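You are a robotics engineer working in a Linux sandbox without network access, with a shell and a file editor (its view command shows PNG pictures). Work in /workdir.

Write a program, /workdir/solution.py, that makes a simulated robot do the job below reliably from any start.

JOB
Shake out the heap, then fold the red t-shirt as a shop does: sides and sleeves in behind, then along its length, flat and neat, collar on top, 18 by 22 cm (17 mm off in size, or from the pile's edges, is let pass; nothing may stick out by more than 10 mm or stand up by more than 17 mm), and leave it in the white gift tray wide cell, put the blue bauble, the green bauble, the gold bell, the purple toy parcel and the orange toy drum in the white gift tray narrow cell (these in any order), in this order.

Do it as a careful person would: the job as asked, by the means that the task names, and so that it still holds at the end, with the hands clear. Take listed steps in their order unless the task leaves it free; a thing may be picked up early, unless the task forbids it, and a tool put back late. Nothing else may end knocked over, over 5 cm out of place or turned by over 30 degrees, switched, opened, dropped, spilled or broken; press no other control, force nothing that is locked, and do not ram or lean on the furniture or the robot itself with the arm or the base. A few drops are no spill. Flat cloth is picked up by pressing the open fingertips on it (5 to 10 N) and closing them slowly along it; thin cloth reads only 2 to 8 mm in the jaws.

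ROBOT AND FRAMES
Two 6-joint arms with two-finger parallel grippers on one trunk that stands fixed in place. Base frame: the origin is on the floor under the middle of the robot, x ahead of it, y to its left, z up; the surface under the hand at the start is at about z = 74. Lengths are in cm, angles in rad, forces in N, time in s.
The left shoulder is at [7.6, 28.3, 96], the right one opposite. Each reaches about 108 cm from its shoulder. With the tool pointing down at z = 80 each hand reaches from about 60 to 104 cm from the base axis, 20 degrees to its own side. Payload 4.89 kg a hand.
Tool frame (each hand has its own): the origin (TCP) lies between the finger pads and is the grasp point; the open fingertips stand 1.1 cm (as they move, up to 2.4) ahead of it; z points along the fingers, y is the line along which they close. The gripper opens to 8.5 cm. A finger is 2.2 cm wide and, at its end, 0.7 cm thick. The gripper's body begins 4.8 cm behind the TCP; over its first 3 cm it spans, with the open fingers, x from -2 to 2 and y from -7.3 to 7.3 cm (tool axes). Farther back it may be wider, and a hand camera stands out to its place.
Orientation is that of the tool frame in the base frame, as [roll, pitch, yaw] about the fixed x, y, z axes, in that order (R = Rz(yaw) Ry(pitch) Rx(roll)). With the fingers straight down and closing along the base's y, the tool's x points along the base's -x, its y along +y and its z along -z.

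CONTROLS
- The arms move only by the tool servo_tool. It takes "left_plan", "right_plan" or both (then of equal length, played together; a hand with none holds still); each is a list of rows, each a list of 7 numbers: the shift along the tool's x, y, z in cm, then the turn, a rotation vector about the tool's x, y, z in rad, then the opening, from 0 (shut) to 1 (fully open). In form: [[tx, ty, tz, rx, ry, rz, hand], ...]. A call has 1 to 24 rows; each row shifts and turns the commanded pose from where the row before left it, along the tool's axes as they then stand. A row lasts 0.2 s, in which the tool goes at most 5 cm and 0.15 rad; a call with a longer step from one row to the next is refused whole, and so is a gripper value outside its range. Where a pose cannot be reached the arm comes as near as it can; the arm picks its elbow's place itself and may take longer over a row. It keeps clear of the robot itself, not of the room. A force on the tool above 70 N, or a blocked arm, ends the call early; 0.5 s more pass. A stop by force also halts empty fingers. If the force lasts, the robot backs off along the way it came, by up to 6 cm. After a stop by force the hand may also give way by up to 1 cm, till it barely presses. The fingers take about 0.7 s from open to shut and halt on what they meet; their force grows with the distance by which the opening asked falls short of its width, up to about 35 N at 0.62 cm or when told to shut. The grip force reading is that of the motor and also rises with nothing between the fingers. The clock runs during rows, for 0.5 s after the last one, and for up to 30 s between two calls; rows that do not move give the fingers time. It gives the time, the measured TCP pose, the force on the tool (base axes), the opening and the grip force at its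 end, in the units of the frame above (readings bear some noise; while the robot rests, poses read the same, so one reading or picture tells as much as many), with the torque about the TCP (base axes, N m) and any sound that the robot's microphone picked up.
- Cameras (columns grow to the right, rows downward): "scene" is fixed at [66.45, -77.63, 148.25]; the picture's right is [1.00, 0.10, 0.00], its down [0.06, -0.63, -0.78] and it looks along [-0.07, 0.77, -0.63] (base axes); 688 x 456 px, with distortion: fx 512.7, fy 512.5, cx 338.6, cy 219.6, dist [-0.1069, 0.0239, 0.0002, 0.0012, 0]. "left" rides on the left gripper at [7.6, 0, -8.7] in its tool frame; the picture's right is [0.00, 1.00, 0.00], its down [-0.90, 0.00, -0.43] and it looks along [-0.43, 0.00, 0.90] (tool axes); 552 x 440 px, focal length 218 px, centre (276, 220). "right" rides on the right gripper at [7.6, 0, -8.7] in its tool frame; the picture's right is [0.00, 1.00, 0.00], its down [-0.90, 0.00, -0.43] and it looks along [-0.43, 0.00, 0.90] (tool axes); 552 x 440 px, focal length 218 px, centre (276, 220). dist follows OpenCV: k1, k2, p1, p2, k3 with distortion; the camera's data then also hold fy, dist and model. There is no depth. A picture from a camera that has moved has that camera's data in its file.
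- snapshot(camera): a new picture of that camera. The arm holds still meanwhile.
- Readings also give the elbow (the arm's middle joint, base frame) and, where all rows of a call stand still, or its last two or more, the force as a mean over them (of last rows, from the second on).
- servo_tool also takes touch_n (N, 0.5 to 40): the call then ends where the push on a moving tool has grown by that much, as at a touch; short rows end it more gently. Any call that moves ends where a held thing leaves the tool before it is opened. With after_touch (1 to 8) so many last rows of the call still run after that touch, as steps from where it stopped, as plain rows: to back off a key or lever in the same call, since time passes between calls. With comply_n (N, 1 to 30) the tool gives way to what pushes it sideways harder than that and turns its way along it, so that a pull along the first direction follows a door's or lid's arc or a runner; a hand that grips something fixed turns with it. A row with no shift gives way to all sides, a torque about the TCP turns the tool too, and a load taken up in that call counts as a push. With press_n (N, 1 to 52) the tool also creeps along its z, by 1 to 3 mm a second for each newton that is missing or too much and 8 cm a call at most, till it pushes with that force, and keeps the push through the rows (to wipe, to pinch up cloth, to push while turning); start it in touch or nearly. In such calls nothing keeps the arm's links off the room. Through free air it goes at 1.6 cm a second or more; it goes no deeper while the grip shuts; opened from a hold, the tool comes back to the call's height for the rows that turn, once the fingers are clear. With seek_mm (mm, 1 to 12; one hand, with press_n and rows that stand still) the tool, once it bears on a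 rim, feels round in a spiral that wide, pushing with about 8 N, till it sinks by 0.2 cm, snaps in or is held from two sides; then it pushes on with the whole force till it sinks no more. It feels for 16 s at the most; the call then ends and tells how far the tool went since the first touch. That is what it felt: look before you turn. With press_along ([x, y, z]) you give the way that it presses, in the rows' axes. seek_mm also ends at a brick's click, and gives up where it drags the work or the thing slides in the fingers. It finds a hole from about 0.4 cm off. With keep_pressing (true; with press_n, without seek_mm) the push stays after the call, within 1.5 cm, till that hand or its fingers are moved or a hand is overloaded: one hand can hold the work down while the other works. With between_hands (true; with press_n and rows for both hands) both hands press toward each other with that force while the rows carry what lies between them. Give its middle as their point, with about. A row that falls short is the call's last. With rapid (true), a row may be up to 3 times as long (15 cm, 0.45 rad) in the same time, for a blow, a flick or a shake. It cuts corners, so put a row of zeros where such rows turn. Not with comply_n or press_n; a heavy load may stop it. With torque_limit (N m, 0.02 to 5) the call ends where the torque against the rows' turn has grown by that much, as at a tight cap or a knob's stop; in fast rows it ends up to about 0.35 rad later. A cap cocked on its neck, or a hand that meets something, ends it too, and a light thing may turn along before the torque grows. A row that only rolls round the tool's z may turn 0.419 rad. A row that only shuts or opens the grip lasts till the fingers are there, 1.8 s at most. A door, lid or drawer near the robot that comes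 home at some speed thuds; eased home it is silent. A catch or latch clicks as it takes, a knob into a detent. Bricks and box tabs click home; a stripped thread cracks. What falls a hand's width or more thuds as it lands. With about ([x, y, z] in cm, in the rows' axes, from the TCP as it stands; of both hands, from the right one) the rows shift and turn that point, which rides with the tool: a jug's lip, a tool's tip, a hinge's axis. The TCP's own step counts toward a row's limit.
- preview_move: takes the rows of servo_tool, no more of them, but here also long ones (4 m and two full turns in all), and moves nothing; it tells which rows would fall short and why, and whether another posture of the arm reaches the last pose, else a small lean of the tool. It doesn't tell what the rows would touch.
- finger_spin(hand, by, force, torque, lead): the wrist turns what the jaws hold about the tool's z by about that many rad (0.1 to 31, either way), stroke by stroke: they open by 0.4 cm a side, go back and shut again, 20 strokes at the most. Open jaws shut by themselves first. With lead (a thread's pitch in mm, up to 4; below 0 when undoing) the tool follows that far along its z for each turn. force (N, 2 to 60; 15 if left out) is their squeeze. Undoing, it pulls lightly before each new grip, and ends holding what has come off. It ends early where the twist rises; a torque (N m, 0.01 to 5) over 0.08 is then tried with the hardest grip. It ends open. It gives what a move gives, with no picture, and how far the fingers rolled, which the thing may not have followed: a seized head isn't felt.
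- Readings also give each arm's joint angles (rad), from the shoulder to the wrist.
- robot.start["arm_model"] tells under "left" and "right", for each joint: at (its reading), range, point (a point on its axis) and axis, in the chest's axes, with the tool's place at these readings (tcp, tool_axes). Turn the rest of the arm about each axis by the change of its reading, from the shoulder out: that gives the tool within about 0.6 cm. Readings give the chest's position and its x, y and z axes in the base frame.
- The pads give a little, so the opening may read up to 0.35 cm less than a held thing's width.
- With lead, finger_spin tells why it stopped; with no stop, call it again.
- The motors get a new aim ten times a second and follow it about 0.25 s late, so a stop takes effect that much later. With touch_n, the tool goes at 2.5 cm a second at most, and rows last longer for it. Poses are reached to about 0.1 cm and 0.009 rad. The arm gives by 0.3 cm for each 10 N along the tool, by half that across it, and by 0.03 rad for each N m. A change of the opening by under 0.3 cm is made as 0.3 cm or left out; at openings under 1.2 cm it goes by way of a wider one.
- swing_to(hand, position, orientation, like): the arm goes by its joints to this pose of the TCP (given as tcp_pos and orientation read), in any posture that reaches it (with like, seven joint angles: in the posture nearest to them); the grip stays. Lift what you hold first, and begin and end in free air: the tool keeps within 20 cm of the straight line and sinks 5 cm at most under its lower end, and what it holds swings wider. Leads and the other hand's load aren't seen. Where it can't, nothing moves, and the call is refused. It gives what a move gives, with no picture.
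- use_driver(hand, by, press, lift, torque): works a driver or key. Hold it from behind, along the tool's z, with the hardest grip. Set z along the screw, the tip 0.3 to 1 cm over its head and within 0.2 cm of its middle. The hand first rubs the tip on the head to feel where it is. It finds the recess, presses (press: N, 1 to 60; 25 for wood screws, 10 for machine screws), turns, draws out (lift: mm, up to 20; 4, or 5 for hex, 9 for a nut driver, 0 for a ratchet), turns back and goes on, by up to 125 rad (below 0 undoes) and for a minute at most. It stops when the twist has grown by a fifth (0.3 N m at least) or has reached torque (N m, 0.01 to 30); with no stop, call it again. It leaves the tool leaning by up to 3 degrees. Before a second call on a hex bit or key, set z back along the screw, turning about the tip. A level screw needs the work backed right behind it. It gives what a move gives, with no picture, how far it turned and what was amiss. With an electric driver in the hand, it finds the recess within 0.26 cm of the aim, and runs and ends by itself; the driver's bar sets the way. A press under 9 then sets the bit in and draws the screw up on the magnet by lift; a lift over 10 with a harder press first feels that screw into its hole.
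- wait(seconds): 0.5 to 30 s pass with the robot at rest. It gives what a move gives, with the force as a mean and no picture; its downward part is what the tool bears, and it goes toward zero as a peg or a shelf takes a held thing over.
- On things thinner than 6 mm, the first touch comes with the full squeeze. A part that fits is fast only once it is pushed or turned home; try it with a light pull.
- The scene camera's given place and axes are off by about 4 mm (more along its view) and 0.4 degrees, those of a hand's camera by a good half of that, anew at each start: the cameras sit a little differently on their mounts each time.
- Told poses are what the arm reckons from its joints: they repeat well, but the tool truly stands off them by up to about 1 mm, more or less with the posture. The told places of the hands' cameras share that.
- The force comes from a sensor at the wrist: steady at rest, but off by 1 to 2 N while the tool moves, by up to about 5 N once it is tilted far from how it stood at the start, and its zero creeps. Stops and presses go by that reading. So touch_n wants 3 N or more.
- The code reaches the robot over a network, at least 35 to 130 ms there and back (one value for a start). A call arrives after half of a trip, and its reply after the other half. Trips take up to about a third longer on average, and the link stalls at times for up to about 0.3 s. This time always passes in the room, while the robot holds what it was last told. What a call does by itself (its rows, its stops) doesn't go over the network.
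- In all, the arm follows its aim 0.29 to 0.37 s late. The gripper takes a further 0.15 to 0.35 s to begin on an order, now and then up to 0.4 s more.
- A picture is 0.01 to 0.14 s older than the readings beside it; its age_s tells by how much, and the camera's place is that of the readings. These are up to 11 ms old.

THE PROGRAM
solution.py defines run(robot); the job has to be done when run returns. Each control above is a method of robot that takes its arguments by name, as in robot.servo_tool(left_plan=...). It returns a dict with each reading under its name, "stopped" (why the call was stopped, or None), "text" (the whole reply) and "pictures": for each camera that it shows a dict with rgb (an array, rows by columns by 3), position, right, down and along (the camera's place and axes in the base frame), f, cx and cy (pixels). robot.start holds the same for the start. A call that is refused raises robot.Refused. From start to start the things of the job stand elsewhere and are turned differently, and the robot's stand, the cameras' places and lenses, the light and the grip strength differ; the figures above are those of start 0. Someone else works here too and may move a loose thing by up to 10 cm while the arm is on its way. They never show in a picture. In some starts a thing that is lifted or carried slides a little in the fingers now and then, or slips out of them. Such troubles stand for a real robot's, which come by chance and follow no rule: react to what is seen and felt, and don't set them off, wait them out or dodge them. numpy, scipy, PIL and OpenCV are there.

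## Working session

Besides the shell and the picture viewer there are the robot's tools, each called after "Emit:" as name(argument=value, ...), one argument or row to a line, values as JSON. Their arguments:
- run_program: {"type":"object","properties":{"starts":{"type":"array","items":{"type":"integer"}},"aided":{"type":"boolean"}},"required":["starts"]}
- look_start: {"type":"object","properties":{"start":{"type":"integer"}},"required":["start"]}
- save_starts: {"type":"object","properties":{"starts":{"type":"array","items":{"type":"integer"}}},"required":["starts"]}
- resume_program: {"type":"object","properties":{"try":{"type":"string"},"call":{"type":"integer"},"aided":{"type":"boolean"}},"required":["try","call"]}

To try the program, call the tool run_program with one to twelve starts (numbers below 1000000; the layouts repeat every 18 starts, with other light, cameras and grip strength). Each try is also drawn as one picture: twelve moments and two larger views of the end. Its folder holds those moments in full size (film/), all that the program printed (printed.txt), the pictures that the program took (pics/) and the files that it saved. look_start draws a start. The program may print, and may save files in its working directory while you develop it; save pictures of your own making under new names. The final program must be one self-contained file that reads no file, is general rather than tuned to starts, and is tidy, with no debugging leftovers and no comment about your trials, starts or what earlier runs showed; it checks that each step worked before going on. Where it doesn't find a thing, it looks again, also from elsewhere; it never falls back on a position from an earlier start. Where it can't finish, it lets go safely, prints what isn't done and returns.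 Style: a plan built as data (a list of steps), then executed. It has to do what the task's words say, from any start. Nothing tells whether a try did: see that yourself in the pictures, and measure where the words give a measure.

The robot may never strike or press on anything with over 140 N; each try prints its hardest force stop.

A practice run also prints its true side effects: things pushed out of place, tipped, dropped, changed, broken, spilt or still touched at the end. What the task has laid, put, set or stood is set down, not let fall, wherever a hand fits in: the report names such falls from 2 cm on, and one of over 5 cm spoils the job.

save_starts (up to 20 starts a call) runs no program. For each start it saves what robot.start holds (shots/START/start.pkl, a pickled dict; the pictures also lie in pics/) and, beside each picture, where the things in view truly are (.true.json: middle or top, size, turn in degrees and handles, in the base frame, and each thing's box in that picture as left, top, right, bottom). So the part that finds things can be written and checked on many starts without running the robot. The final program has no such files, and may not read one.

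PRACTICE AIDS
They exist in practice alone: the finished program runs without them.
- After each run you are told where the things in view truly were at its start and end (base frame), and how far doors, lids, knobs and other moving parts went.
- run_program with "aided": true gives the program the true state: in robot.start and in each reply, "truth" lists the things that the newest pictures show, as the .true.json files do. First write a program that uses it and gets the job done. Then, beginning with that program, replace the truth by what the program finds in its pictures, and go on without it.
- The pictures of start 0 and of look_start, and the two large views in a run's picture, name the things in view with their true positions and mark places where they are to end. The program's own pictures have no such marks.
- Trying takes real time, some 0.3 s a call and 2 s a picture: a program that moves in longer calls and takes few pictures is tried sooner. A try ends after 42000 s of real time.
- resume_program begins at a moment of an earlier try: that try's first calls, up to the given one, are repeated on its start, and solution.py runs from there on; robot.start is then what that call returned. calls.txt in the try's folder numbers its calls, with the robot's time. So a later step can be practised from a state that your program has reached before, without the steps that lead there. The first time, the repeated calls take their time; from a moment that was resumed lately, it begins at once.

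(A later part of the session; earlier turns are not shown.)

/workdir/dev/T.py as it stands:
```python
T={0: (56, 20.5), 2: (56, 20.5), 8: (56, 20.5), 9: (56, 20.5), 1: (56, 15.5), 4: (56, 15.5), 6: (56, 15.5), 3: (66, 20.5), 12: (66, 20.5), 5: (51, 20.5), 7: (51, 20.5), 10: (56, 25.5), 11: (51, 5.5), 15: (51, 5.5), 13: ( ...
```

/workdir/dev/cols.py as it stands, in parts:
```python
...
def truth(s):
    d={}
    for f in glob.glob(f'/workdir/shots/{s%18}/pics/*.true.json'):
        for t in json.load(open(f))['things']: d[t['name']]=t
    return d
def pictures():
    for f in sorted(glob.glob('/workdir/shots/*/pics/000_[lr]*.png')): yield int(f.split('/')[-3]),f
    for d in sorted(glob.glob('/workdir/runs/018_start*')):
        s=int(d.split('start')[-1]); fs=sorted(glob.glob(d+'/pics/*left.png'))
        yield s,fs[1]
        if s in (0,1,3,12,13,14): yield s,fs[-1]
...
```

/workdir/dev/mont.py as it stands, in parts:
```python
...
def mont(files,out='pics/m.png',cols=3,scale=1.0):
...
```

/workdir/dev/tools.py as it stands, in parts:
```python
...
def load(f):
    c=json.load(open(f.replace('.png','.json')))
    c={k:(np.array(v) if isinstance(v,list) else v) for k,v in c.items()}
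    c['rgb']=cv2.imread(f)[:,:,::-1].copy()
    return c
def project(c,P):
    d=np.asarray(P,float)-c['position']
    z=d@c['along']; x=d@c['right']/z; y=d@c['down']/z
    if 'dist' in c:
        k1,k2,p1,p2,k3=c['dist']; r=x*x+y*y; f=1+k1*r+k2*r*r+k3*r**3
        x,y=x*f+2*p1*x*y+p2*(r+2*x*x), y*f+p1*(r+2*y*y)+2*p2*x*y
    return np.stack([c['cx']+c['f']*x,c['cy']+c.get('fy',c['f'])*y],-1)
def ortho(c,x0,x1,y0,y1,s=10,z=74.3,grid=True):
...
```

```bash
cd /workdir && cat src/dbg.py src/x_hang.py src/x_prev.py src/z_main.py dev/build.sh dev/fake.py dev/tvis.py dev/T.py dev/pile.py dev/last.sh dev/lg.sh dev/cols.py; ls runs shots shots/0 shots/0/pics 2>/dev/null
```

```text
_N = [0]
def DEBUG(d):
    c = d.shirt.chart
    im = c.rgb[..., ::-1].astype(np.uint8).copy()
    cv2.drawContours(im, cv2.findContours(d.shirt.mask.astype(np.uint8), 0, 1)[0], -1, (255, 255, 0))
    if isinstance(d, Drape):
        P = np.array([d.place(a + (b - a) * t) for a, b in zip(OUTLINE, np.roll(OUTLINE, 1, 0)) for t in np.linspace(0, 1, 10)])
        for q in (P - c.corner) / c.cell:
            cv2.circle(im, (int(q[1]), int(q[0])), 1, (0, 255, 255), -1)
        cv2.putText(im, "%.2f" % d.match, (5, 60), 0, 0.8, (0, 255, 255), 2)
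    _N[0] += 1
    cv2.imwrite("dbg_%02d.png" % _N[0], im[30:-30, 40:-40])

INSET, PITCH, TWISTS, TWIST, BITE, PAT = 4.3, 0.4, (), 0.0, 7.0, True
def run(robot):
    job = Job(robot); self = job; arms = job.arms
    job.mat = Mat(Chart(arms.picture("right"), (65, -26), (45, 60), height=0))
    log("mat", job.mat.centre)
    lay = Lay(job.see_shirt(), np.array([-1.0, 0.07]))
    cell = np.array([66, 23.6])
    side = np.sign(normal(lay.down)[1])
    spots = {h: (lay.place(lay.side(s, 0.5) - s * INSET, lay.collar + TOP_HALF + 0.6), lay.down, -s * normal(lay.down))
             for h, s in zip(HANDS, (side, -side))}
    self.pinch(spots, width=BITE, force=8.0, depth=0.7, pitch=PITCH)
    way = np.sign(lay.down[0])
    for hand in HANDS:
        self.grasp[hand] = turn([0, 0, -bearing(way * lay.down)]) @ self.grasp[hand]
    apart, middle = self.apart() + 0.2, (arms.spot("left") + arms.spot("right")) / 2
    log("apart", apart)
    self.carry_level([(middle, 14), (middle, 28), (cell - 9 * way * AHEAD, 28)], apart)
    arms.picture("left"); arms.truth()
    base = dict(self.grasp)
    for twist in TWISTS:
        for h, s in zip(HANDS, (1, -1)):
            self.grasp[h] = turn([-s * twist, 0, 0]) @ base[h]
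        self.carry_level([(cell - 9 * way * AHEAD, 28)], apart)
        log("twist", twist); arms.picture("left"); arms.truth()
    self.carry_level([(cell + way * x * AHEAD, height) for x, height in
                      ((-9, 22.5), (-12, 22.2), (-11.5, 20.5), (-8, 17.8), (0, 11.5), (7.0, 5.5), (9.8 - (BITE - 4) * 0.4, 2.0))], apart, step=3.0)
    arms.say("laid")
    self.release(2.4)
    def views():
        self.view_from("left", (*(cell + (6, -4)), 94), fingers_down(0, -0.3))
        self.view_from("left", (*(cell + (6, 4)), 94), fingers_down(0, -0.3))
        self.view_from("left", (*(cell + (6, 0)), 100), fingers_down(0, -0.3))
        arms.truth()
    views()
    if PAT:
        R = fingers_down()
        for dx, dy in ((-9.5, -6.5), (-9.5, 0), (-9.5, 6.5), (4, 6.5), (4, -6.5)):
            spot = cell + (dx, dy)
            arms.move({"left": [(tcp_over(spot, 5, R), R, 2.0)]})
            arms.move({"left": [(tcp_over(spot, 0.3, R),)]}, step=0.5, touch_n=6)
            arms.say("pat")
            arms.move({"left": [(tcp_over(spot, 5, R),)]})
        views()

import re
def rows_for(arms, hand, poses):
    here = (arms.tcp(hand), arms.axes(hand)); rows = []
    for p in poses:
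        rows.append([*map(float, here[1].T @ (p[0] - here[0])), *map(float, Rotation.from_matrix(here[1].T @ p[1]).as_rotvec()), 0.3]); here = p
    return rows
def run(robot):
    arms = Arms(robot)
    first = True
    xs = np.arange(50, 18, -2.0)
    for hand, other, park in (("left", "right", (60, -70, 110)), ("right", "left", (60, 70, 110))):
        arms.move({other: [(park, fingers_down())], hand: [((60, -10, 110), fingers_down())]})
        sgn = -1 if hand == "left" else 1
        for yaw in (0, sgn * np.pi / 2):
            for h in (0, 15, 40):
                for lean in (0, 0.3, 0.6):
                    out = []
                    for y in (-65, -55, -45, -35, -25, -15, -5, 5):
                        R = turn([0, lean, 0]) @ fingers_down(yaw)
                        r = robot.preview_move(**{hand + "_plan": rows_for(arms, hand, [(tcp_over((x, y), h, R), R) for x in xs])})
                        t = r["text"]
                        if first and "short" in t: log(t[:900]); first = False
                        m = re.search(r"row (\d+): ([^;]*);", t)
                        why = "" if not m else "B" if "body" in m[2] else "O" if "other arm" in m[2] else "S" if "itself" in m[2] else "?"
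                        if why == "?": log("   ", m[2][:80]) if not getattr(run, m[2][:25], 0) else 0; setattr(run, m[2][:25], 1)
                        out.append("%2d%1s" % (xs[int(m[1]) - 1], why) if m else " - ")
                    log(hand, "yaw %.1f h %2d lean %.1f" % (yaw, h, lean), *out)


def run(robot):
    job = Job(robot)
    try:
        job.find_mat()
        job.spread()
        job.fold_side("left")
        job.fold_side("right")
        job.fold_into_tray()
    except Trouble as trouble:
        log("END TROUBLE", trouble)
        print("trouble", trouble)
cd /workdir/src; cat a_arms.py b_see.py c_cloth.py $(ls d_*.py 2>/dev/null) dbg.py ${1:-z_main.py} > ../solution.py; python3 -c "import ast;ast.parse(open('/workdir/solution.py').read())"
"""dry run: ideal servo, pictures replayed from files; catches plain coding slips and reach problems"""
import sys,os,pickle
sys.path.insert(0,'/workdir/dev'); os.chdir('/tmp')
from tools import load
exec(open('/workdir/solution.py').read())
class Fake:
    def __init__(s,pics):
        s.start=pickle.load(open('/workdir/shots/0/start.pkl','rb')); s.r=dict(s.start); s.pics=pics; s.n=0
    def snapshot(s,camera):
        if camera=='scene': return {}
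        return {'pictures':{camera:load(s.pics(camera,s))}}
    def servo_tool(s,**k):
        r=s.r=dict(s.r); r['stopped']=None; s.n+=1
        for h in HANDS:
            rows=k.get(h+'_plan')
            if not rows: continue
            assert len(rows)<=24
            if 'touch_n' in k: rows=rows[:3]; r['stopped']='as much as was asked'
            p=np.array(r[h+'_tcp_pos'],float); R=Rotation.from_euler('xyz',r[h+'_orientation']).as_matrix()
            for w in rows:
                m=3 if k.get('rapid') else 1
                assert np.linalg.norm(w[:3])<=5*m and np.linalg.norm(w[3:6])<=.15*m,w
                p=p+R@w[:3]; R=R@turn(w[3:6])
                if span(h,p,R)>81.5: print('reach',s.n,h,p.round(1),span(h,p,R))
            r['clock']+=0.1*len(rows)
            r[h+'_tcp_pos']=p.tolist(); r[h+'_orientation']=Rotation.from_matrix(R).as_euler('xyz').tolist(); r[h+'_opening']=max(.3,rows[-1][6]*8.5)
        return r
R='/workdir/runs/'
seq=[R+'../shots/13/pics/000_right.png']*0+['/workdir/shots/0/pics/000_right.png',R+'008_start0/pics/020_right.png',R+'008_start4/pics/020_right.png',R+'006_start0/pics/043_right.png',R+'016_start0/pics/061_right.png',R+'016_start0/pics/075_right.png']
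it=iter(seq)
f=Fake(lambda cam,s: next(it) if cam=='right' else R+'008_start0/pics/020_right.png')
j=Job(f); j.mat=Mat(Chart(load(R+'006_start0/pics/043_right.png'),(58,-27),(40,50)))
open('log.txt','w')
j.shake_out(0); d=j.lay_out(1); t=j.take_corners(d,'hem'); d=j.lay_out(1); t=j.take_corners(d,'hem'); d=j.lay_out(-1); d.shirt.face_up=True; print(j.lies_ready(d)); j.fold_side('left'); j.fold_side('right'); j.fold_into_tray(); j.let_go()
print(open('log.txt').read()[-2500:])
import sys; sys.path.insert(0,'/workdir/dev')
from cols import *
import os,time; os.chdir('/tmp')
exec(open('/workdir/src/a_arms.py').read()+open('/workdir/src/b_see.py').read())
E={}
for s,f in pictures():
    c=load(f); tr=truth(s); t=np.array(T[s%18])
    line=f[9:].replace('/pics','')
    if 'runs' in f:
        t0=time.time()
        try: y=Tray(c,t+(3,-4)); line+=' tray %s %.3f sc %.2f sh %.2f %.1fs'%((y.centre-t).round(2),y.pose[2],y.score,y.shown,time.time()-t0)
        except Trouble as e: line+=' '+str(e)
        print(line)
    for n in TRINKETS:
        if n not in tr: continue
        p=np.array(tr[n]['centre']); u=project(c,p)
        try: g=Sighting(c,n,t+(-8,0),(22,30)); E.setdefault(n,[]).append([*(g.spot-p[:2]),g.area,(np.degrees(g.yaw)-tr[n]['yaw']+45)%90-45])
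        except Trouble as e:
            if 25<u[0]<527 and 25<u[1]<220: print('   MISS',f[9:],n,u.round(),'angle %.0f'%np.degrees(np.arctan2(np.linalg.norm((c['position']-p)[:2]),c['position'][2]-p[2])))
np.set_printoptions(precision=2,suppress=True,linewidth=200)
for n,v in E.items():
    v=np.array(v); print(n,len(v),'mean',v.mean(0),'min',v.min(0),'max',v.max(0))
T={0: (56, 20.5), 2: (56, 20.5), 8: (56, 20.5), 9: (56, 20.5), 1: (56, 15.5), 4: (56, 15.5), 6: (56, 15.5), 3: (66, 20.5), 12: (66, 20.5), 5: (51, 20.5), 7: (51, 20.5), 10: (56, 25.5), 11: (51, 5.5), 15: (51, 5.5), 13: (66, 5.5), 14: (61, 15.5), 16: (56, 10.5), 17: (66, 10.5)}import sys; sys.path.insert(0,'/workdir/dev')
from tools import *
from scipy import ndimage
ims=[]
for f in sys.argv[1:]:
    c=load(f); p=c['position']
    # find pile centre
    im=ortho(c,p[0]-22,p[0]+18,p[1]-20,p[1]+20,10,75.6,False).astype(np.float32)
    b,g,r=np.moveaxis(im/(im.sum(-1,keepdims=True)+12),-1,0)
    red=(r-g>0.11)&(g-b<0.05)
    red=cv2.morphologyEx(red.astype(np.uint8),cv2.MORPH_OPEN,np.ones((5,5)))
    lab,n=ndimage.label(cv2.morphologyEx(red,cv2.MORPH_CLOSE,np.ones((15,15)))); m=lab==1+np.argmax(np.bincount(lab.ravel())[1:])
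    pts=np.argwhere(m&(red>0)); rect=cv2.minAreaRect(pts[:,::-1].astype(np.float32))
    xs=pts[:,0]; x0,x1=xs.min(),xs.max()
    ws=[np.ptp(pts[abs(xs-(x0+(x1-x0)*s))<3,1])/10 for s in (0.1,0.3,0.5,0.7,0.8,0.87)]
    print(f[5:],'rect',np.round(np.array(rect[1])/10,1),'len',(x1-x0)/10,'widths',ws)
    im=im.astype(np.uint8); cv2.polylines(im,[cv2.boxPoints(rect).astype(np.int32)],True,(0,255,255))
    cx,cy=map(int,rect[0]); im=np.pad(im,((100,100),(100,100),(0,0)))[cy+100-155:cy+100+175,cx+100-150:cx+100+150]
    im=cv2.resize(im,None,fx=1.4,fy=1.4); cv2.putText(im,f.split('/')[1],(5,15),0,0.5,(0,255,255))
    ims.append(im)
mont(ims,out='/workdir/pics/m.png',cols=min(4,len(ims)) if len(ims)!=6 else 3)
cd /workdir; r=$(ls -d runs/* | tail -1); cut -c1-250 $r/log.txt | tail -${1:-8}; python3 dev/pile.py $(ls $r/pics/*left.png | tail -1) | sed 's/np.float64//g'
cut -c1-${2:-200} /workdir/runs/$1/log.txt | grep -v "^stopped: stopped in row . (.* hand): the force on the tool changed" | sed -e "s/    truth {'top_z':/   top/; s/'own_corners'://; s/'lies_open'/open/; s/, /,/g"
import sys,glob,json; sys.path.insert(0,'/workdir/dev')
from tools import *
from T import T
names=['green bauble','blue bauble','gold bell','purple toy parcel','orange toy drum']
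def truth(s):
    d={}
    for f in glob.glob(f'/workdir/shots/{s%18}/pics/*.true.json'):
        for t in json.load(open(f))['things']: d[t['name']]=t
    return d
def pictures():
    for f in sorted(glob.glob('/workdir/shots/*/pics/000_[lr]*.png')): yield int(f.split('/')[-3]),f
    for d in sorted(glob.glob('/workdir/runs/018_start*')):
        s=int(d.split('start')[-1]); fs=sorted(glob.glob(d+'/pics/*left.png'))
        yield s,fs[1]
        if s in (0,1,3,12,13,14): yield s,fs[-1]
if __name__=='__main__':
    S={}
    for s,f in pictures():
        c=load(f); tr=truth(s); hsv=cv2.cvtColor(cv2.GaussianBlur(c['rgb'].astype(np.float32)/255,(0,0),0.7),cv2.COLOR_RGB2HSV)
        P={n:np.array(tr[n]['centre']) for n in names if n in tr}
        if 'gold bell' in P and 'blue bauble' in P: P['card']=(P['gold bell']+P['blue bauble'])/2*(1,1,0)+(1.9,0,74.4)
        tx,ty=T[s%18]; P['mat']=np.array([tx-22,ty-22,74]); P['table']=np.array([tx-25,ty+20,74]); P['tray']=np.array([tx+12,ty-12,74.4])
        for n,p in P.items():
            p=p.copy(); v=c['position']-p; hv=v[:2]/np.linalg.norm(v[:2])
            if 'drum' in n:
                if np.linalg.norm(v[:2])/v[2]<0.3: continue
                p[:2]+=1.5*hv
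            if 'parcel' in n: p+=(0.9,0.9,1.4)
            if 'bauble' in n: p[2]-=0.7
            u=project(c,p)
            if not(5<u[0]<547 and 5<u[1]<240): continue
            x,y=u.astype(int); S.setdefault(n,[]).append(np.median(hsv[y-1:y+2,x-1:x+2].reshape(-1,3),0))
    np.set_printoptions(precision=2,suppress=True,linewidth=200)
    for n,v in S.items():
        v=np.array(v); print(n,len(v),'H',np.percentile(v[:,0],[0,8,50,92,100]).round(),'S',np.percentile(v[:,1],[0,8,50,92,100]),'V',np.percentile(v[:,2],[0,50,100]))
runs:
002_start0
003_start0
003_start1
003_start3
003_start4
004_start0
004_start1
004_start4
005_start0
006_start0
007_start0
008_start0
008_start10
008_start2
008_start4
008_start5
008_start7
008_start8
008_start9
009_start0
010_start0
011_start0
012_start0
013_start0
014_start0
015_start0
016_start0
017_start0
018_start0
018_start1
018_start10
018_start11
018_start12
018_start13
018_start14
018_start15
018_start17
018_start3
018_start5
018_start8
019_start12
020_start12
021_start12
022_start12
023_start5

shots:
0
1
10
11
12
13
14
15
16
17
2
3
4
5
6
7
8
9

shots/0:
pics
start.pkl

shots/0/pics:
000_left.json
000_left.png
000_left.true.json
000_right.json
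000_right.png
000_right.true.json
000_scene.json
000_scene.png
000_scene.true.json
```

View /workdir/start0/pics/000_scene.png

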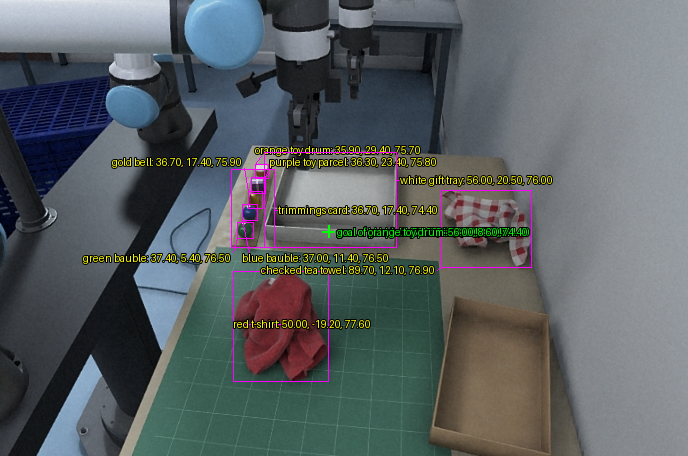

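```bash
cd /workdir && for s in 0 1 3 12 13 14 5 8 10 11 15 17; do echo "== $s"; grep -E "^(round|drape|lay len|fold|TROUBLE|END|mat)" runs/018_start$s/log.txt | cut -c1-170 | head -${N:-26}; done | head -230
```

```text
== 0
mat 31.6 76.0 -55.6 1.8 True
round None []
drape apart 48.96 match 0.94 [0.02, 11.93, 2.07, 0.03, -0.52] flat False motif 0.0 ['hem', 'sleeves']
round sleeves []
drape apart 44.94 match 0.95 [0.03, 8.28, 1.68, 0.03, -1.04] flat False motif 0.0 ['hem', 'sleeves']
round hem ['turned']
drape apart 31.8 match 0.94 [3.15, -41.97, -1.26, -0.05, -0.34] flat True motif 0.0 ['hem', 'sleeves']
round sleeves ['turned', 'hem']
drape apart 39.11 match 0.93 [0.01, 8.98, 0.69, 0.02, -0.45] flat False motif 33.2 ['hem', 'sleeves']
round hem ['turned', 'hem', 'turned']
drape apart 31.0 match 0.93 [3.14, -41.86, 1.59, 0.02, -0.19] flat True motif 65.8 ['hem', 'sleeves']
lay len 41.66 collar err 0.21 widths 31.5 31.7 down [-1.0, 0.01] neck off 0.55
fold left edge range 0.8 widths 25.4 24.8 22.9 22.7 23.7 neck to edge 8.0 len 42.11 0.42
fold right edge range 0.5 widths 16.7 16.5 16.6 16.3 16.7 neck to edge 8.6 len 42.08 0.34
== 1
mat 31.6 77.4 -60.8 -3.2 True
round None []
drape apart 42.9 match 0.95 [3.76, -23.9, -15.27, -0.03, -0.66] flat False motif 0.0 ['sleeves']
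round sleeves []
drape apart 49.21 match 0.93 [0.05, 9.49, 1.9, 0.01, -0.55] flat False motif 0.0 ['hem', 'sleeves']
round sleeves ['sleeves']
TROUBLE the right hand lost what it held
round None ['sleeves', 'turned']
drape apart 47.59 match 0.91 [2.46, -21.73, 13.21, 0.14, 0.02] flat False motif 0.0 ['sleeves']
round sleeves []
drape apart 48.6 match 0.94 [6.24, 10.0, -3.79, -0.06, -0.91] flat False motif 0.0 ['hem', 'sleeves']
round sleeves ['sleeves']
drape apart 48.21 match 0.95 [-0.01, 11.41, -0.55, 0.02, -0.38] flat False motif 6.32 ['hem', 'sleeves']
round hem ['sleeves', 'turned']
drape apart 32.74 match 0.93 [3.2, -41.71, -1.1, -0.01, 0.16] flat True motif 63.04 ['hem', 'sleeves']
lay len 41.69 collar err 0.37 widths 31.6 29.4 down [-1.0, -0.08] neck off -0.05
fold left edge range 1.0 widths 27.6 30.2 23.8 24.0 24.2 neck to edge 7.8 len 42.7 0.4
fold right edge range 0.6 widths 17.1 16.8 16.3 16.3 16.9 neck to edge 8.9 len 43.25 0.25
== 3
mat 41.6 79.4 -56.2 1.2 False
mat 41.5 84.5 -56.1 1.1 True
round None []
drape apart 49.16 match 0.95 [-0.02, 12.41, -2.93, -0.07, -1.0] flat False motif 0.0 ['hem', 'sleeves']
round sleeves []
drape apart 45.59 match 0.92 [0.09, 10.45, 2.45, -0.05, -2.99] flat False motif 0.0 ['hem', 'sleeves']
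round hem ['turned']
drape apart 30.64 match 0.95 [3.13, -41.5, 0.37, 0.03, 0.33] flat True motif 0.0 ['hem', 'sleeves']
round sleeves ['turned', 'hem']
drape apart 40.05 match 0.96 [0.02, 8.76, 0.0, 0.01, -0.22] flat False motif 38.24 ['hem', 'sleeves']
round hem ['turned', 'hem', 'turned']
drape apart 31.18 match 0.92 [3.1, -43.66, 1.65, 0.05, -2.14] flat True motif 66.68 ['hem', 'sleeves']
lay len 42.73 collar err 0.18 widths 31.8 31.6 down [-1.0, 0.01] neck off 0.25
fold left edge range 0.7 widths 26.4 24.9 22.7 22.5 22.5 neck to edge 7.7 len 43.06 0.19
fold right edge range 0.3 widths 16.9 16.9 16.9 16.9 16.8 neck to edge 9.1 len 43.61 0.12
== 12
mat 41.4 80.8 -55.8 1.6 False
mat 41.3 85.5 -55.7 1.7 True
round None []
drape apart 48.09 match 0.93 [3.74, -24.49, -12.82, 0.03, -0.29] flat False motif 0.0 ['sleeves']
round sleeves []
drape apart 51.02 match 0.94 [0.05, 9.38, 1.33, 0.01, -1.57] flat False motif 0.0 ['hem', 'sleeves']
round sleeves ['sleeves']
drape apart 47.29 match 0.96 [-0.02, 10.41, 1.92, 0.06, -1.46] flat False motif 19.12 ['hem', 'sleeves']
round hem ['sleeves', 'turned']
drape apart 32.05 match 0.94 [3.01, -43.27, 4.59, 0.08, -1.77] flat True motif 67.2 ['hem', 'sleeves']
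lay len 43.4 collar err 0.33 widths 31.7 31.3 down [-1.0, 0.07] neck off -0.05
fold left edge range 0.6 widths 27.3 30.85 24.0 24.2 23.8 neck to edge 8.4 len 43.38 0.37
fold right edge range 0.6 widths 16.6 16.5 16.4 16.8 16.8 neck to edge 8.3 len 43.87 0.3
== 13
mat 41.2 79.2 -70.8 -13.6 False
mat 41.1 82.7 -70.8 -13.6 True
round None []
drape apart 39.24 match 0.93 [0.29, 8.67, 5.64, 0.0, -2.79] flat False motif 36.84 ['hem', 'sleeves']
round hem []
drape apart 33.75 match 0.92 [2.93, -43.74, 7.09, 0.13, -2.99] flat True motif 64.16 ['hem', 'sleeves']
lay len 41.31 collar err 0.38 widths 32.0 30.7 down [-1.0, 0.04] neck off -1.05
fold left edge range 1.6 widths 27.8 33.05 25.4 24.7 23.7 neck to edge 10.2 len 42.74 0.27
fold right edge range 2.5 widths 16.5 15.3 15.1 16.4 17.0 neck to edge 7.0 len 42.53 0.37
== 14
mat 36.6 78.2 -60.8 -3.6 False
mat 36.6 78.2 -61.0 -3.6 True
round None []
drape apart 51.18 match 0.93 [3.85, -22.2, -12.48, 0.02, 0.68] flat False motif 0.0 ['sleeves']
round sleeves []
drape apart 49.27 match 0.95 [6.23, 9.6, -3.9, -0.07, -1.17] flat False motif 0.0 ['hem', 'sleeves']
round sleeves ['sleeves']
drape apart 46.29 match 0.95 [6.29, 11.01, -1.23, -0.03, -0.89] flat False motif 8.8 ['hem', 'sleeves']
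round hem ['sleeves', 'turned']
drape apart 32.05 match 0.95 [3.06, -43.61, 2.25, 0.06, -2.11] flat True motif 66.6 ['hem', 'sleeves']
lay len 42.38 collar err 0.29 widths 31.6 31.4 down [-1.0, 0.02] neck off -0.05
fold left edge range 0.9 widths 27.2 30.5 23.1 23.0 22.55 neck to edge 7.9 len 42.76 0.33
fold right edge range 1.2 widths 17.0 16.5 16.5 16.7 16.8 neck to edge 9.1 len 43.16 0.29
== 5
mat 26.6 70.4 -55.8 1.0 True
round None []
drape apart 45.74 match 0.94 [3.73, -23.8, -13.75, 0.04, -0.47] flat False motif 0.0 ['sleeves']
round sleeves []
drape apart 50.72 match 0.95 [0.0, 9.47, -4.08, -0.08, -1.37] flat False motif 0.0 ['hem', 'sleeves']
round sleeves ['sleeves']
TROUBLE the left hand stopped 5 cm short
round None ['sleeves']
TROUBLE the left hand stopped 50 cm short
round None []
drape apart 42.52 match 0.87 [2.2, -14.86, 19.73, -0.06, -2.35] flat False motif 3.52 ['sleeves']
round sleeves []
TROUBLE the right hand stopped 4 cm short
round None ['sleeves']
TROUBLE the right hand lost what it held
round None []
drape apart 35.63 match 0.83 [0.52, 16.73, 4.49, -0.0, 0.33] flat False motif 0.0 ['hem']
round None []
TROUBLE the left hand stopped 50 cm short
round None []
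drape apart 40.69 match 0.95 [0.2, 15.65, -2.79, -0.07, -0.28] flat False motif 0.0 ['hem', 'sleeves']
round sleeves []
TROUBLE the right hand stopped 3 cm short
round None ['turned']
drape apart 43.28 match 0.94 [0.32, 19.41, 0.71, -0.05, -0.49] flat False motif 0.0 ['hem']
round hem []
== 8
mat 31.2 69.8 -55.4 1.8 True
round None []
TROUBLE the left hand stopped 50 cm short
round None []
TROUBLE the right hand stopped 3 cm short
round None []
drape apart 53.15 match 0.94 [3.88, -20.09, -10.27, 0.08, -0.43] flat False motif 0.0 ['sleeves']
round sleeves []
TROUBLE the right hand stopped 4 cm short
round None ['sleeves']
drape apart 50.66 match 0.93 [3.9, -18.03, -15.53, -0.02, 0.64] flat False motif 0.0 ['sleeves']
round sleeves []
TROUBLE the right hand stopped 2 cm short
round None ['sleeves']
drape apart 41.58 match 0.89 [3.97, -17.09, -19.57, 0.12, -0.8] flat False motif 0.0 ['sleeves']
round sleeves []
TROUBLE the right hand stopped 4 cm short
round None ['sleeves']
drape apart 44.56 match 0.81 [3.98, -14.4, -17.45, 0.03, -1.01] flat False motif 5.28 []
round None []
drape apart 42.25 match 0.93 [1.36, 1.26, 21.04, 0.05, -0.24] flat False motif 0.0 ['hem']
round hem []
TROUBLE the left hand stopped 14 cm short
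round None []
drape apart 46.55 match 0.73 [1.57, -0.0, 18.62, -0.05, -0.18] flat False motif 0.0 []
round None []
== 10
mat 31.6 77.8 -50.6 6.6 True
round None []
drape apart 51.69 match 0.94 [3.87, -22.3, -11.96, 0.02, -0.18] flat False motif 0.0 ['sleeves']
round sleeves []
drape apart 49.52 match 0.93 [0.27, 7.09, 6.42, -0.15, -3.0] flat False motif 0.0 ['hem', 'sleeves']
round sleeves ['sleeves']
drape apart 48.11 match 0.95 [-0.01, 11.71, -0.37, -0.0, 0.13] flat False motif 2.72 ['hem', 'sleeves']
round hem ['sleeves', 'turned']
TROUBLE the left hand lost what it held
round None ['sleeves', 'turned', 'hem']
drape apart 37.73 match 0.89 [0.37, 20.4, 2.62, -0.0, -1.19] flat False motif 55.6 ['hem', 'sleeves']
round hem []
drape apart 41.02 match 0.94 [4.97, -1.7, -23.25, -0.02, -0.68] flat False motif 58.88 ['hem']
round hem ['hem']
TROUBLE the left hand stopped 18 cm short
round None ['hem']
drape apart 49.55 match 0.82 [3.95, -14.42, -15.73, -0.02, -1.14] flat False motif 0.0 []
round None []
drape apart 45.82 match 0.94 [0.86, 13.75, 16.81, 0.0, -0.15] flat False motif 2.72 []
round None []
drape apart 37.56 match 0.77 [2.65, -20.53, 5.19, 0.06, -0.71] flat False motif 3.0 ['sleeves']
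round None []
drape apart 39.68 match 0.77 [2.41, -16.73, 6.34, -0.07, -0.72] flat False motif 0.0 ['sleeves']
round None []
drape apart 50.87 match 0.93 [5.35, 13.53, -13.15, 0.1, -0.88] flat False motif 53.8 ['sleeves']
round sleeves []
== 11
mat 26.6 70.8 -70.4 -13.0 True
round None []
TROUBLE the left hand stopped 49 cm short
round None []
TROUBLE the left hand stopped 49 cm short
round None []
TROUBLE the left hand stopped 49 cm short
round None []
TROUBLE the fingers closed without cloth
round None []
TROUBLE the right hand stopped 8 cm short
round None []
TROUBLE the right hand stopped 8 cm short
round None []
drape apart 35.81 match 0.8 [0.41, 17.71, 3.37, 0.03, -1.03] flat False motif 0.0 ['hem']
round None []
TROUBLE the left hand stopped 49 cm short
round None []
TROUBLE the left hand stopped 49 cm short
round None []
TROUBLE the right hand stopped 4 cm short
round None []
TROUBLE the right hand stopped 2 cm short
round None []
TROUBLE the left hand stopped 48 cm short
round None []
== 15
mat 26.6 69.0 -70.4 -13.4 True
round None []
TROUBLE the left hand stopped 48 cm short
round None []
TROUBLE the left hand stopped 49 cm short
round None []
TROUBLE the left hand stopped 49 cm short
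round None []
TROUBLE the left hand stopped 49 cm short
round None []
TROUBLE the right hand stopped 3 cm short
round None []
TROUBLE the right hand stopped 3 cm short
round None []
TROUBLE the left hand stopped 49 cm short
round None []
TROUBLE the left hand stopped 61 cm short
round None []
TROUBLE no red shirt in view
round None []
TROUBLE no red shirt in view
round None []
TROUBLE no red shirt in view
round None []
TROUBLE no red shirt in view
round None []
== 17
mat 42.0 80.6 -65.6 -8.6 False
mat 42.1 82.9 -65.5 -8.5 True
round None []
drape apart 51.17 match 0.94 [3.86, -22.62, -17.29, -0.12, -0.46] flat False motif 0.0 ['sleeves']
round sleeves []
drape apart 48.62 match 0.94 [-0.05, 11.75, -2.22, -0.04, -0.37] flat False motif 0.0 ['hem', 'sleeves']
```

```bash
cd /workdir && cat dev/tools.py dev/mont.py dev/ov.py; python3 - <<'E'
import json
for t in json.load(open('/workdir/shots/0/pics/000_scene.true.json'))['things']: print(t)
E
ls runs/018_start12 runs/018_start12/pics; cat runs/022_start12/printed.txt | head
```

```text
import json,cv2,numpy as np,glob,sys
from mont import mont
def load(f):
    c=json.load(open(f.replace('.png','.json')))
    c={k:(np.array(v) if isinstance(v,list) else v) for k,v in c.items()}
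    c['rgb']=cv2.imread(f)[:,:,::-1].copy()
    return c
def project(c,P):
    d=np.asarray(P,float)-c['position']
    z=d@c['along']; x=d@c['right']/z; y=d@c['down']/z
    if 'dist' in c:
        k1,k2,p1,p2,k3=c['dist']; r=x*x+y*y; f=1+k1*r+k2*r*r+k3*r**3
        x,y=x*f+2*p1*x*y+p2*(r+2*x*x), y*f+p1*(r+2*y*y)+2*p2*x*y
    return np.stack([c['cx']+c['f']*x,c['cy']+c.get('fy',c['f'])*y],-1)
def ortho(c,x0,x1,y0,y1,s=10,z=74.3,grid=True):
    X,Y=np.meshgrid(x0+np.arange(int((x1-x0)*s))/s,y0+np.arange(int((y1-y0)*s))/s,indexing='ij')
    uv=project(c,np.stack([X,Y,X*0+z],-1)).astype(np.float32)-0.5
    im=cv2.remap(c['rgb'][:,:,::-1].copy(),uv[...,0],uv[...,1],cv2.INTER_CUBIC)
    if grid:
        for x in range(int(np.ceil(x0/5))*5,int(x1),5):
            cv2.line(im,(0,int((x-x0)*s)),(8,int((x-x0)*s)),(0,255,255)); cv2.putText(im,str(x),(10,int((x-x0)*s)+4),0,0.35,(0,255,255))
            for y in range(int(np.ceil(y0/5))*5,int(y1),5): cv2.circle(im,(int((y-y0)*s),int((x-x0)*s)),1,(0,255,255),-1)
        for y in range(int(np.ceil(y0/5))*5,int(y1),5): cv2.putText(im,str(y),(int((y-y0)*s)-10,10),0,0.35,(0,255,255))
    return im
import sys,cv2,numpy as np,os
def mont(files,out='pics/m.png',cols=3,scale=1.0):
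    ims=[]
    for f in files:
        im=cv2.imread(f) if isinstance(f,str) else f
        if scale!=1: im=cv2.resize(im,None,fx=scale,fy=scale,interpolation=cv2.INTER_AREA if scale<1 else cv2.INTER_CUBIC)
        if isinstance(f,str): im=cv2.putText(im.copy(),'/'.join(f.split('/')[-3:]).replace('/pics','').replace('.png',''),(4,14),0,0.45,(0,255,255),1)
        ims.append(im)
    H=max(i.shape[0] for i in ims);W=max(i.shape[1] for i in ims)
    cols=min(cols,len(ims)); rows=-(-len(ims)//cols)
    M=np.zeros((rows*H,cols*W,3),np.uint8)
    for k,i in enumerate(ims): M[k//cols*H:k//cols*H+i.shape[0],k%cols*W:k%cols*W+i.shape[1]]=i
    cv2.imwrite(out,M)
if __name__=='__main__':
    mont(sys.argv[3:],cols=int(sys.argv[1]),scale=float(sys.argv[2]))
import sys,cv2
sys.path.insert(0,'/workdir/dev')
from tools import *
# usage: ov.py x0 x1 y0 y1 s z cols files...
x0,x1,y0,y1,s,z=map(float,sys.argv[1:7])
ims=[]
for f in sys.argv[8:]:
    im=ortho(load(f),x0,x1,y0,y1,s,z)
    cv2.putText(im,'/'.join(f.split('/')[-3:]).replace('/pics','').replace('.png',''),(30,im.shape[0]-6),0,0.45,(255,255,255),1)
    ims.append(im)
mont(ims,out='/workdir/pics/m.png',cols=int(sys.argv[7]))
{'name': 'white gift tray wide cell', 'top': [56.0, 23.6, 74.4], 'size': [23.5, 27.5], 'yaw': -90.0}
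{'name': 'red t-shirt', 'centre': [50.0, -19.2, 77.6], 'corners': [[47.4, -29.7, 74.8], [59.2, -24.9, 77.1], [52.9, -10.1, 74.2], [41.7, -13.5, 75.1]], 'top_z': 86.2, 'own_corners': [[43.8, -19.6, 74.1], [49.0, -19.1, 74.1], [53.7, -28.8, 74.1], [45.5, -12.3, 74.1]], 'lies_open': 0.18, 'neck': [56.6, -20.7, 75.0], 'box': [233, 271, 328, 381]}
{'name': 'blue bauble', 'centre': [37.0, 11.4, 76.5], 'size': [3.5, 3.5, 4.0], 'yaw': -86.0, 'tilt': 0, 'foot_top_z': [74.5, 78.5], 'box': [242, 204, 257, 220]}
{'name': 'white gift tray narrow cell', 'top': [56.0, 8.6, 74.4], 'size': [6.0, 27.5], 'yaw': -90.0}
{'name': 'green bauble', 'centre': [37.4, 5.4, 76.5], 'size': [3.5, 3.5, 4.0], 'yaw': -86.0, 'tilt': 0, 'foot_top_z': [74.5, 78.5], 'box': [237, 222, 253, 238]}
{'name': 'gold bell', 'centre': [36.7, 17.4, 75.9], 'size': [3.2, 3.2, 3.0], 'yaw': -86.0, 'tilt': 0, 'foot_top_z': [74.4, 77.4], 'box': [248, 191, 262, 208]}
{'name': 'purple toy parcel', 'centre': [36.3, 23.4, 75.8], 'size': [3.0, 3.0, 2.8], 'yaw': -80.0, 'tilt': 0, 'foot_top_z': [74.4, 77.2], 'box': [251, 177, 265, 193]}
{'name': 'orange toy drum', 'centre': [35.9, 29.4, 75.7], 'size': [3.0, 3.0, 2.6], 'yaw': -86.0, 'tilt': 0, 'foot_top_z': [74.4, 77.0], 'box': [255, 164, 268, 178]}
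{'name': 'white gift tray', 'centre': [56.0, 20.5, 76.0], 'size': [30.4, 28.1, 4.0], 'yaw': -90.0, 'tilt': 0, 'foot_top_z': [74.0, 78.0], 'box': [264, 152, 396, 247]}
{'name': 'trimmings card', 'centre': [36.7, 17.4, 74.4], 'size': [30.0, 5.5, 0.8], 'yaw': -86.0, 'tilt': 0, 'foot_top_z': [74.0, 74.8], 'box': [231, 169, 274, 247]}
{'name': 'checked tea towel', 'centre': [89.7, 12.1, 76.9], 'corners': [[84.2, 5.4, 75.9], [97.2, 2.0, 74.6], [88.7, 21.5, 74.1], [81.0, 22.6, 76.1]], 'top_z': 83.4, 'own_corners': [[81.0, 22.6, 76.1], [88.7, 21.5, 74.1], [95.7, 1.6, 74.2], [83.9, 17.1, 80.3]], 'lies_open': 0.16, 'box': [441, 190, 531, 267]}
runs/018_start12:
calls.txt
dbg_01.png
dbg_02.png
dbg_03.png
dbg_04.png
dbg_05.png
dbg_06.png
film
film.png
log.txt
pics
printed.txt
solution.py

runs/018_start12/pics:
000_left.json
000_left.png
000_right.json
000_right.png
000_scene.json
000_scene.png
002_left.json
002_left.png
003_right.json
003_right.png
005_left.json
005_left.png
006_right.json
006_right.png
008_right.json
008_right.png
009_scene.json
009_scene.png
017_scene.json
017_scene.png
021_left.json
021_left.png
022_scene.json
022_scene.png
036_right.json
036_right.png
037_scene.json
037_scene.png
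052_right.json
052_right.png
053_scene.json
053_scene.png
067_right.json
067_right.png
068_scene.json
068_scene.png
081_right.json
081_right.png
082_scene.json
082_scene.png
091_right.json
091_right.png
092_scene.json
092_scene.png
101_right.json
101_right.png
102_scene.json
102_scene.png
108_left.json
108_left.png
109_scene.json
109_scene.png
113_left.json
113_left.png
114_scene.json
114_scene.png
```

```bash
cd /workdir && cat > /tmp/crop.py <<'E'
import sys; sys.path.insert(0,'/workdir/dev')
from cols import *
ims=[]
for s,f in pictures():
    c=load(f); tr=truth(s)
    row=[]
    for n in names:
        if n not in tr: break
        u=project(c,np.array(tr[n]['centre']))
        if not(20<u[0]<530 and 20<u[1]<240): break
        x,y=u.astype(int); row.append(cv2.resize(c['rgb'][y-20:y+20,x-20:x+20,::-1],None,fx=3,fy=3,interpolation=cv2.INTER_CUBIC))
    if len(row)==5:
        im=np.hstack(row); cv2.putText(im,f[9:].replace('/pics',''),(2,12),0,0.4,(0,255,255)); ims.append(im)
print(len(ims))
mont(ims[:14],out='/workdir/pics/m.png',cols=2)
E
python3 /tmp/crop.py
```

```text
24
```

View /workdir/pics/m.png

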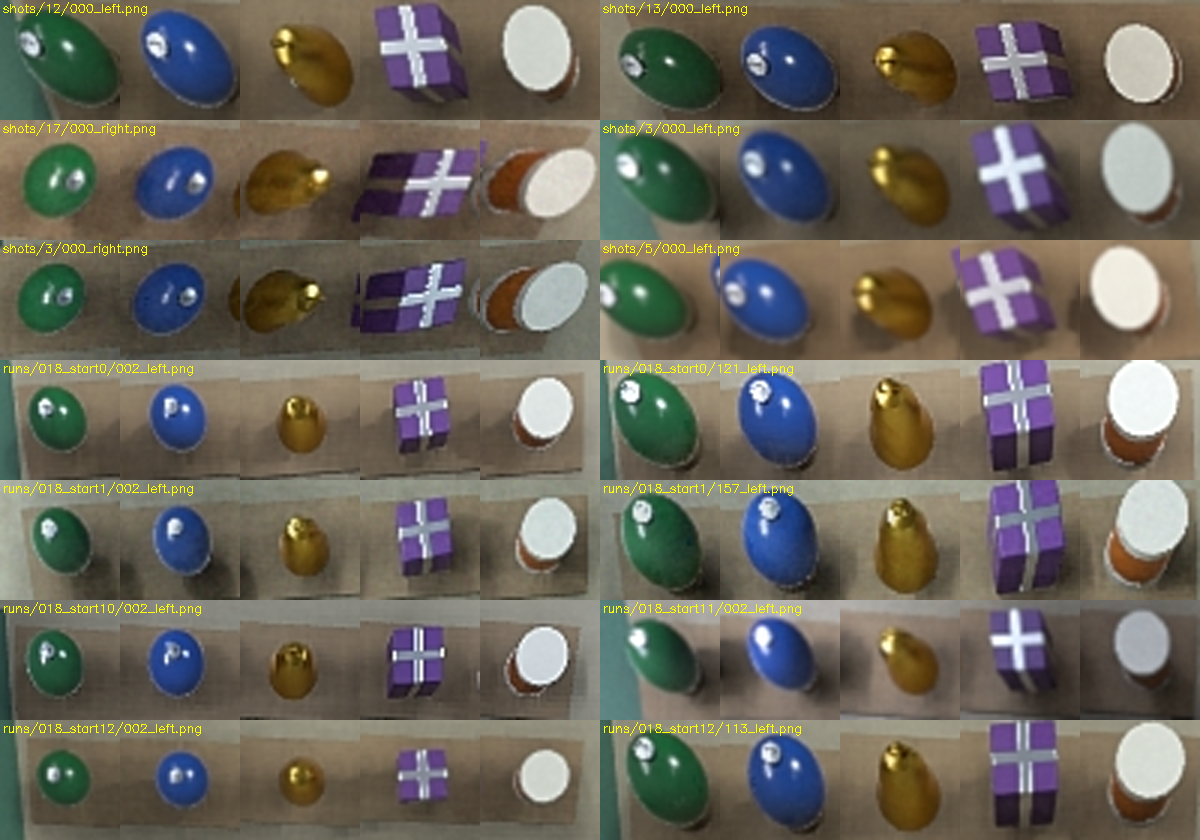

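```bash
cd /workdir && for s in 11 5 8; do echo "== $s"; grep -E -A1 "SHORT" runs/018_start$s/log.txt | cut -c1-330 | grep -v "^--" | head -12; done; cat runs/023_start5/log.txt | cut -c1-200 | head -60
```

```text
== 11
   SHORT left [27.89, -17.97, 115.41] [59.2, -18.0, 77.3] clock: 50.4
left_tcp_pos: [27.89, -17.97, 115.41]
   SHORT left [27.95, -18.0, 119.07] [44.99, -12.45, 124.4] clock: 51.5
left_tcp_pos: [27.95, -18.0, 119.07]
   SHORT left [27.97, -18.03, 119.36] [45.0, -12.49, 124.4] clock: 52.5
left_tcp_pos: [27.97, -18.03, 119.36]
   SHORT left [28.33, -17.24, 115.6] [59.2, -18.0, 77.3] clock: 101.0
left_tcp_pos: [28.33, -17.24, 115.6]
   SHORT left [28.38, -17.29, 120.2] [44.9, -8.93, 124.4] clock: 102.2
left_tcp_pos: [28.38, -17.29, 120.2]
   SHORT left [28.29, -17.26, 120.6] [44.94, -8.94, 124.4] clock: 103.1
left_tcp_pos: [28.29, -17.26, 120.6]
== 5
   SHORT left [29.96, -5.01, 82.43] [30.2, -5.0, 77.3] clock: 86.3
left_tcp_pos: [29.96, -5.01, 82.43]
   SHORT left [25.99, -4.04, 114.42] [59.0, -4.0, 77.3] clock: 135.8
left_tcp_pos: [25.99, -4.04, 114.42]
   SHORT right [32.34, -39.35, 80.08] [29.1, -39.09, 77.3] clock: 221.1
left_tcp_pos: [29.14, -9.81, 77.35]
   SHORT left [26.03, -4.06, 114.44] [59.0, -4.0, 77.3] clock: 376.1
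left_tcp_pos: [26.03, -4.06, 114.44]
   SHORT right [31.22, -51.41, 78.97] [29.1, -51.15, 77.3] clock: 460.3
left_tcp_pos: [29.07, -3.84, 77.4]
   SHORT left [32.22, -8.28, 79.98] [29.1, -8.42, 77.3] clock: 542.9
left_tcp_pos: [32.22, -8.28, 79.98]
== 8
   SHORT left [26.43, -3.17, 114.41] [59.4, -3.2, 77.3] clock: 42.4
left_tcp_pos: [26.43, -3.17, 114.41]
   SHORT right [47.01, 4.91, 80.32] [46.6, 4.6, 77.3] clock: 58.3
left_tcp_pos: [48.78, 17.28, 105.48]
   SHORT right [32.3, -44.95, 79.75] [29.5, -45.02, 77.3] clock: 130.6
left_tcp_pos: [29.61, -3.07, 77.21]
   SHORT right [30.82, -52.21, 78.51] [29.5, -51.97, 77.3] clock: 223.5
left_tcp_pos: [29.65, -2.91, 77.31]
   SHORT right [32.33, -40.09, 79.85] [29.5, -39.9, 77.3] clock: 308.3
left_tcp_pos: [29.3, -7.52, 77.44]
   SHORT left [42.93, -29.41, 86.5] [41.6, -39.4, 77.3] clock: 423.4
left_tcp_pos: [42.93, -29.41, 86.5]
left hand would fall short: row 1, 2, 3, 4, 5, 6, 7, 8, 9, 10, 11, 12, 13, 14, 15, 16 (row 1: joint 3 at its end (1 is at the shoulder); short by 39.7 cm and 0.0 rad; no clear posture reaches the last
    joint 3 at its end (1 is at the shoulder)
left yaw 0.0 h  0 lean 0.0 50? 50? 50? 30O 24O  -   -   - 
left yaw 0.0 h  0 lean 0.3 50? 50? 50? 26O 22O  -   -   - 
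left yaw 0.0 h  0 lean 0.6 50? 50? 50? 50? 20O  -   -   - 
left yaw 0.0 h 15 lean 0.0 50? 50? 50? 32O 30O  -   -   - 
left yaw 0.0 h 15 lean 0.3 50? 50? 50? 50? 26O  -   -   - 
left yaw 0.0 h 15 lean 0.6 50? 50? 50? 50? 22O  -   -   - 
left yaw 0.0 h 40 lean 0.0 50? 50? 50? 50? 50?  -   -   - 
left yaw 0.0 h 40 lean 0.3 50? 50? 50? 50? 50?  -   -   - 
left yaw 0.0 h 40 lean 0.6 50? 50? 50? 50? 50? 50?  -   - 
left yaw -1.6 h  0 lean 0.0 50? 50? 50? 30O 24O 22B 22B 22B
left yaw -1.6 h  0 lean 0.3 50? 50? 50? 50? 20B 20B 20B 20B
left yaw -1.6 h  0 lean 0.6 50? 50? 50? 50?  -   -   -   - 
left yaw -1.6 h 15 lean 0.0 50? 50? 50? 30O 28O  -   -   - 
left yaw -1.6 h 15 lean 0.3 50? 50? 50? 50? 26O  -   -   - 
left yaw -1.6 h 15 lean 0.6 50? 50? 50? 50? 22O  -   -   - 
left yaw -1.6 h 40 lean 0.0 50? 50? 50? 50? 50?  -   -   - 
left yaw -1.6 h 40 lean 0.3 50? 50? 50? 50? 50?  -   -   - 
left yaw -1.6 h 40 lean 0.6 50? 50? 50? 50? 50? 50?  -   - 
right yaw 0.0 h  0 lean 0.0 20B 30B 32B 32B 26B  -   -   - 
right yaw 0.0 h  0 lean 0.3  -  22B 26B 24B  -   -   -   - 
right yaw 0.0 h  0 lean 0.6  -   -   -   -   -   -   -   - 
right yaw 0.0 h 15 lean 0.0  -  22B 26B 24B  -   -   -   - 
right yaw 0.0 h 15 lean 0.3  -   -  22B  -   -   -   -   - 
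right yaw 0.0 h 15 lean 0.6  -   -   -   -   -   -   -   - 
right yaw 0.0 h 40 lean 0.0  -   -  22B  -   -   -   -   - 
right yaw 0.0 h 40 lean 0.3  -   -   -   -   -   -   -   - 
right yaw 0.0 h 40 lean 0.6  -   -   -   -   -   -   -   - 
right yaw 1.6 h  0 lean 0.0 20B 30B 32B 32B 26B 22B 22B 22B
right yaw 1.6 h  0 lean 0.3  -  22B 24B 24B 20B 20B 20B 20B
right yaw 1.6 h  0 lean 0.6  -   -   -   -   -   -   -   - 
    joint 6 at its end (1 is at the shoulder)
right yaw 1.6 h 15 lean 0.0 20? 20? 26B 24B  -   -   -   - 
right yaw 1.6 h 15 lean 0.3  -   -  20B 22B  -   -   -   - 
right yaw 1.6 h 15 lean 0.6  -   -   -   -   -   -   -   - 
right yaw 1.6 h 40 lean 0.0 20? 20? 22B  -   -   -   -   - 
right yaw 1.6 h 40 lean 0.3  -   -   -   -   -   -   -   - 
right yaw 1.6 h 40 lean 0.6  -   -   -   -   -   -   -   - 
```

```bash
cd /workdir && cat > /tmp/mats.py <<'E'
import sys; sys.path.insert(0,'/workdir/dev')
from tools import *
from T import T
ims=[]
for s in range(18):
    c=load(f'/workdir/shots/{s}/pics/000_scene.png'); tx,ty=T[s]
    im=ortho(c,tx-32,tx+38,ty-82,ty-8,2.8,74.0,False)
    P=lambda x,y:(int((y-ty+82)*2.8),int((x-tx+32)*2.8))
    cv2.line(im,P(tx+19.5,ty-80),P(tx+19.5,ty-10),(0,255,255))
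    cv2.putText(im,'%d (%d,%d)'%(s,tx,ty),(3,12),0,0.45,(0,255,255)); ims.append(im)
mont(ims,out='/workdir/pics/m.png',cols=6)
E
python3 /tmp/mats.py
```

```text
(no output)
```

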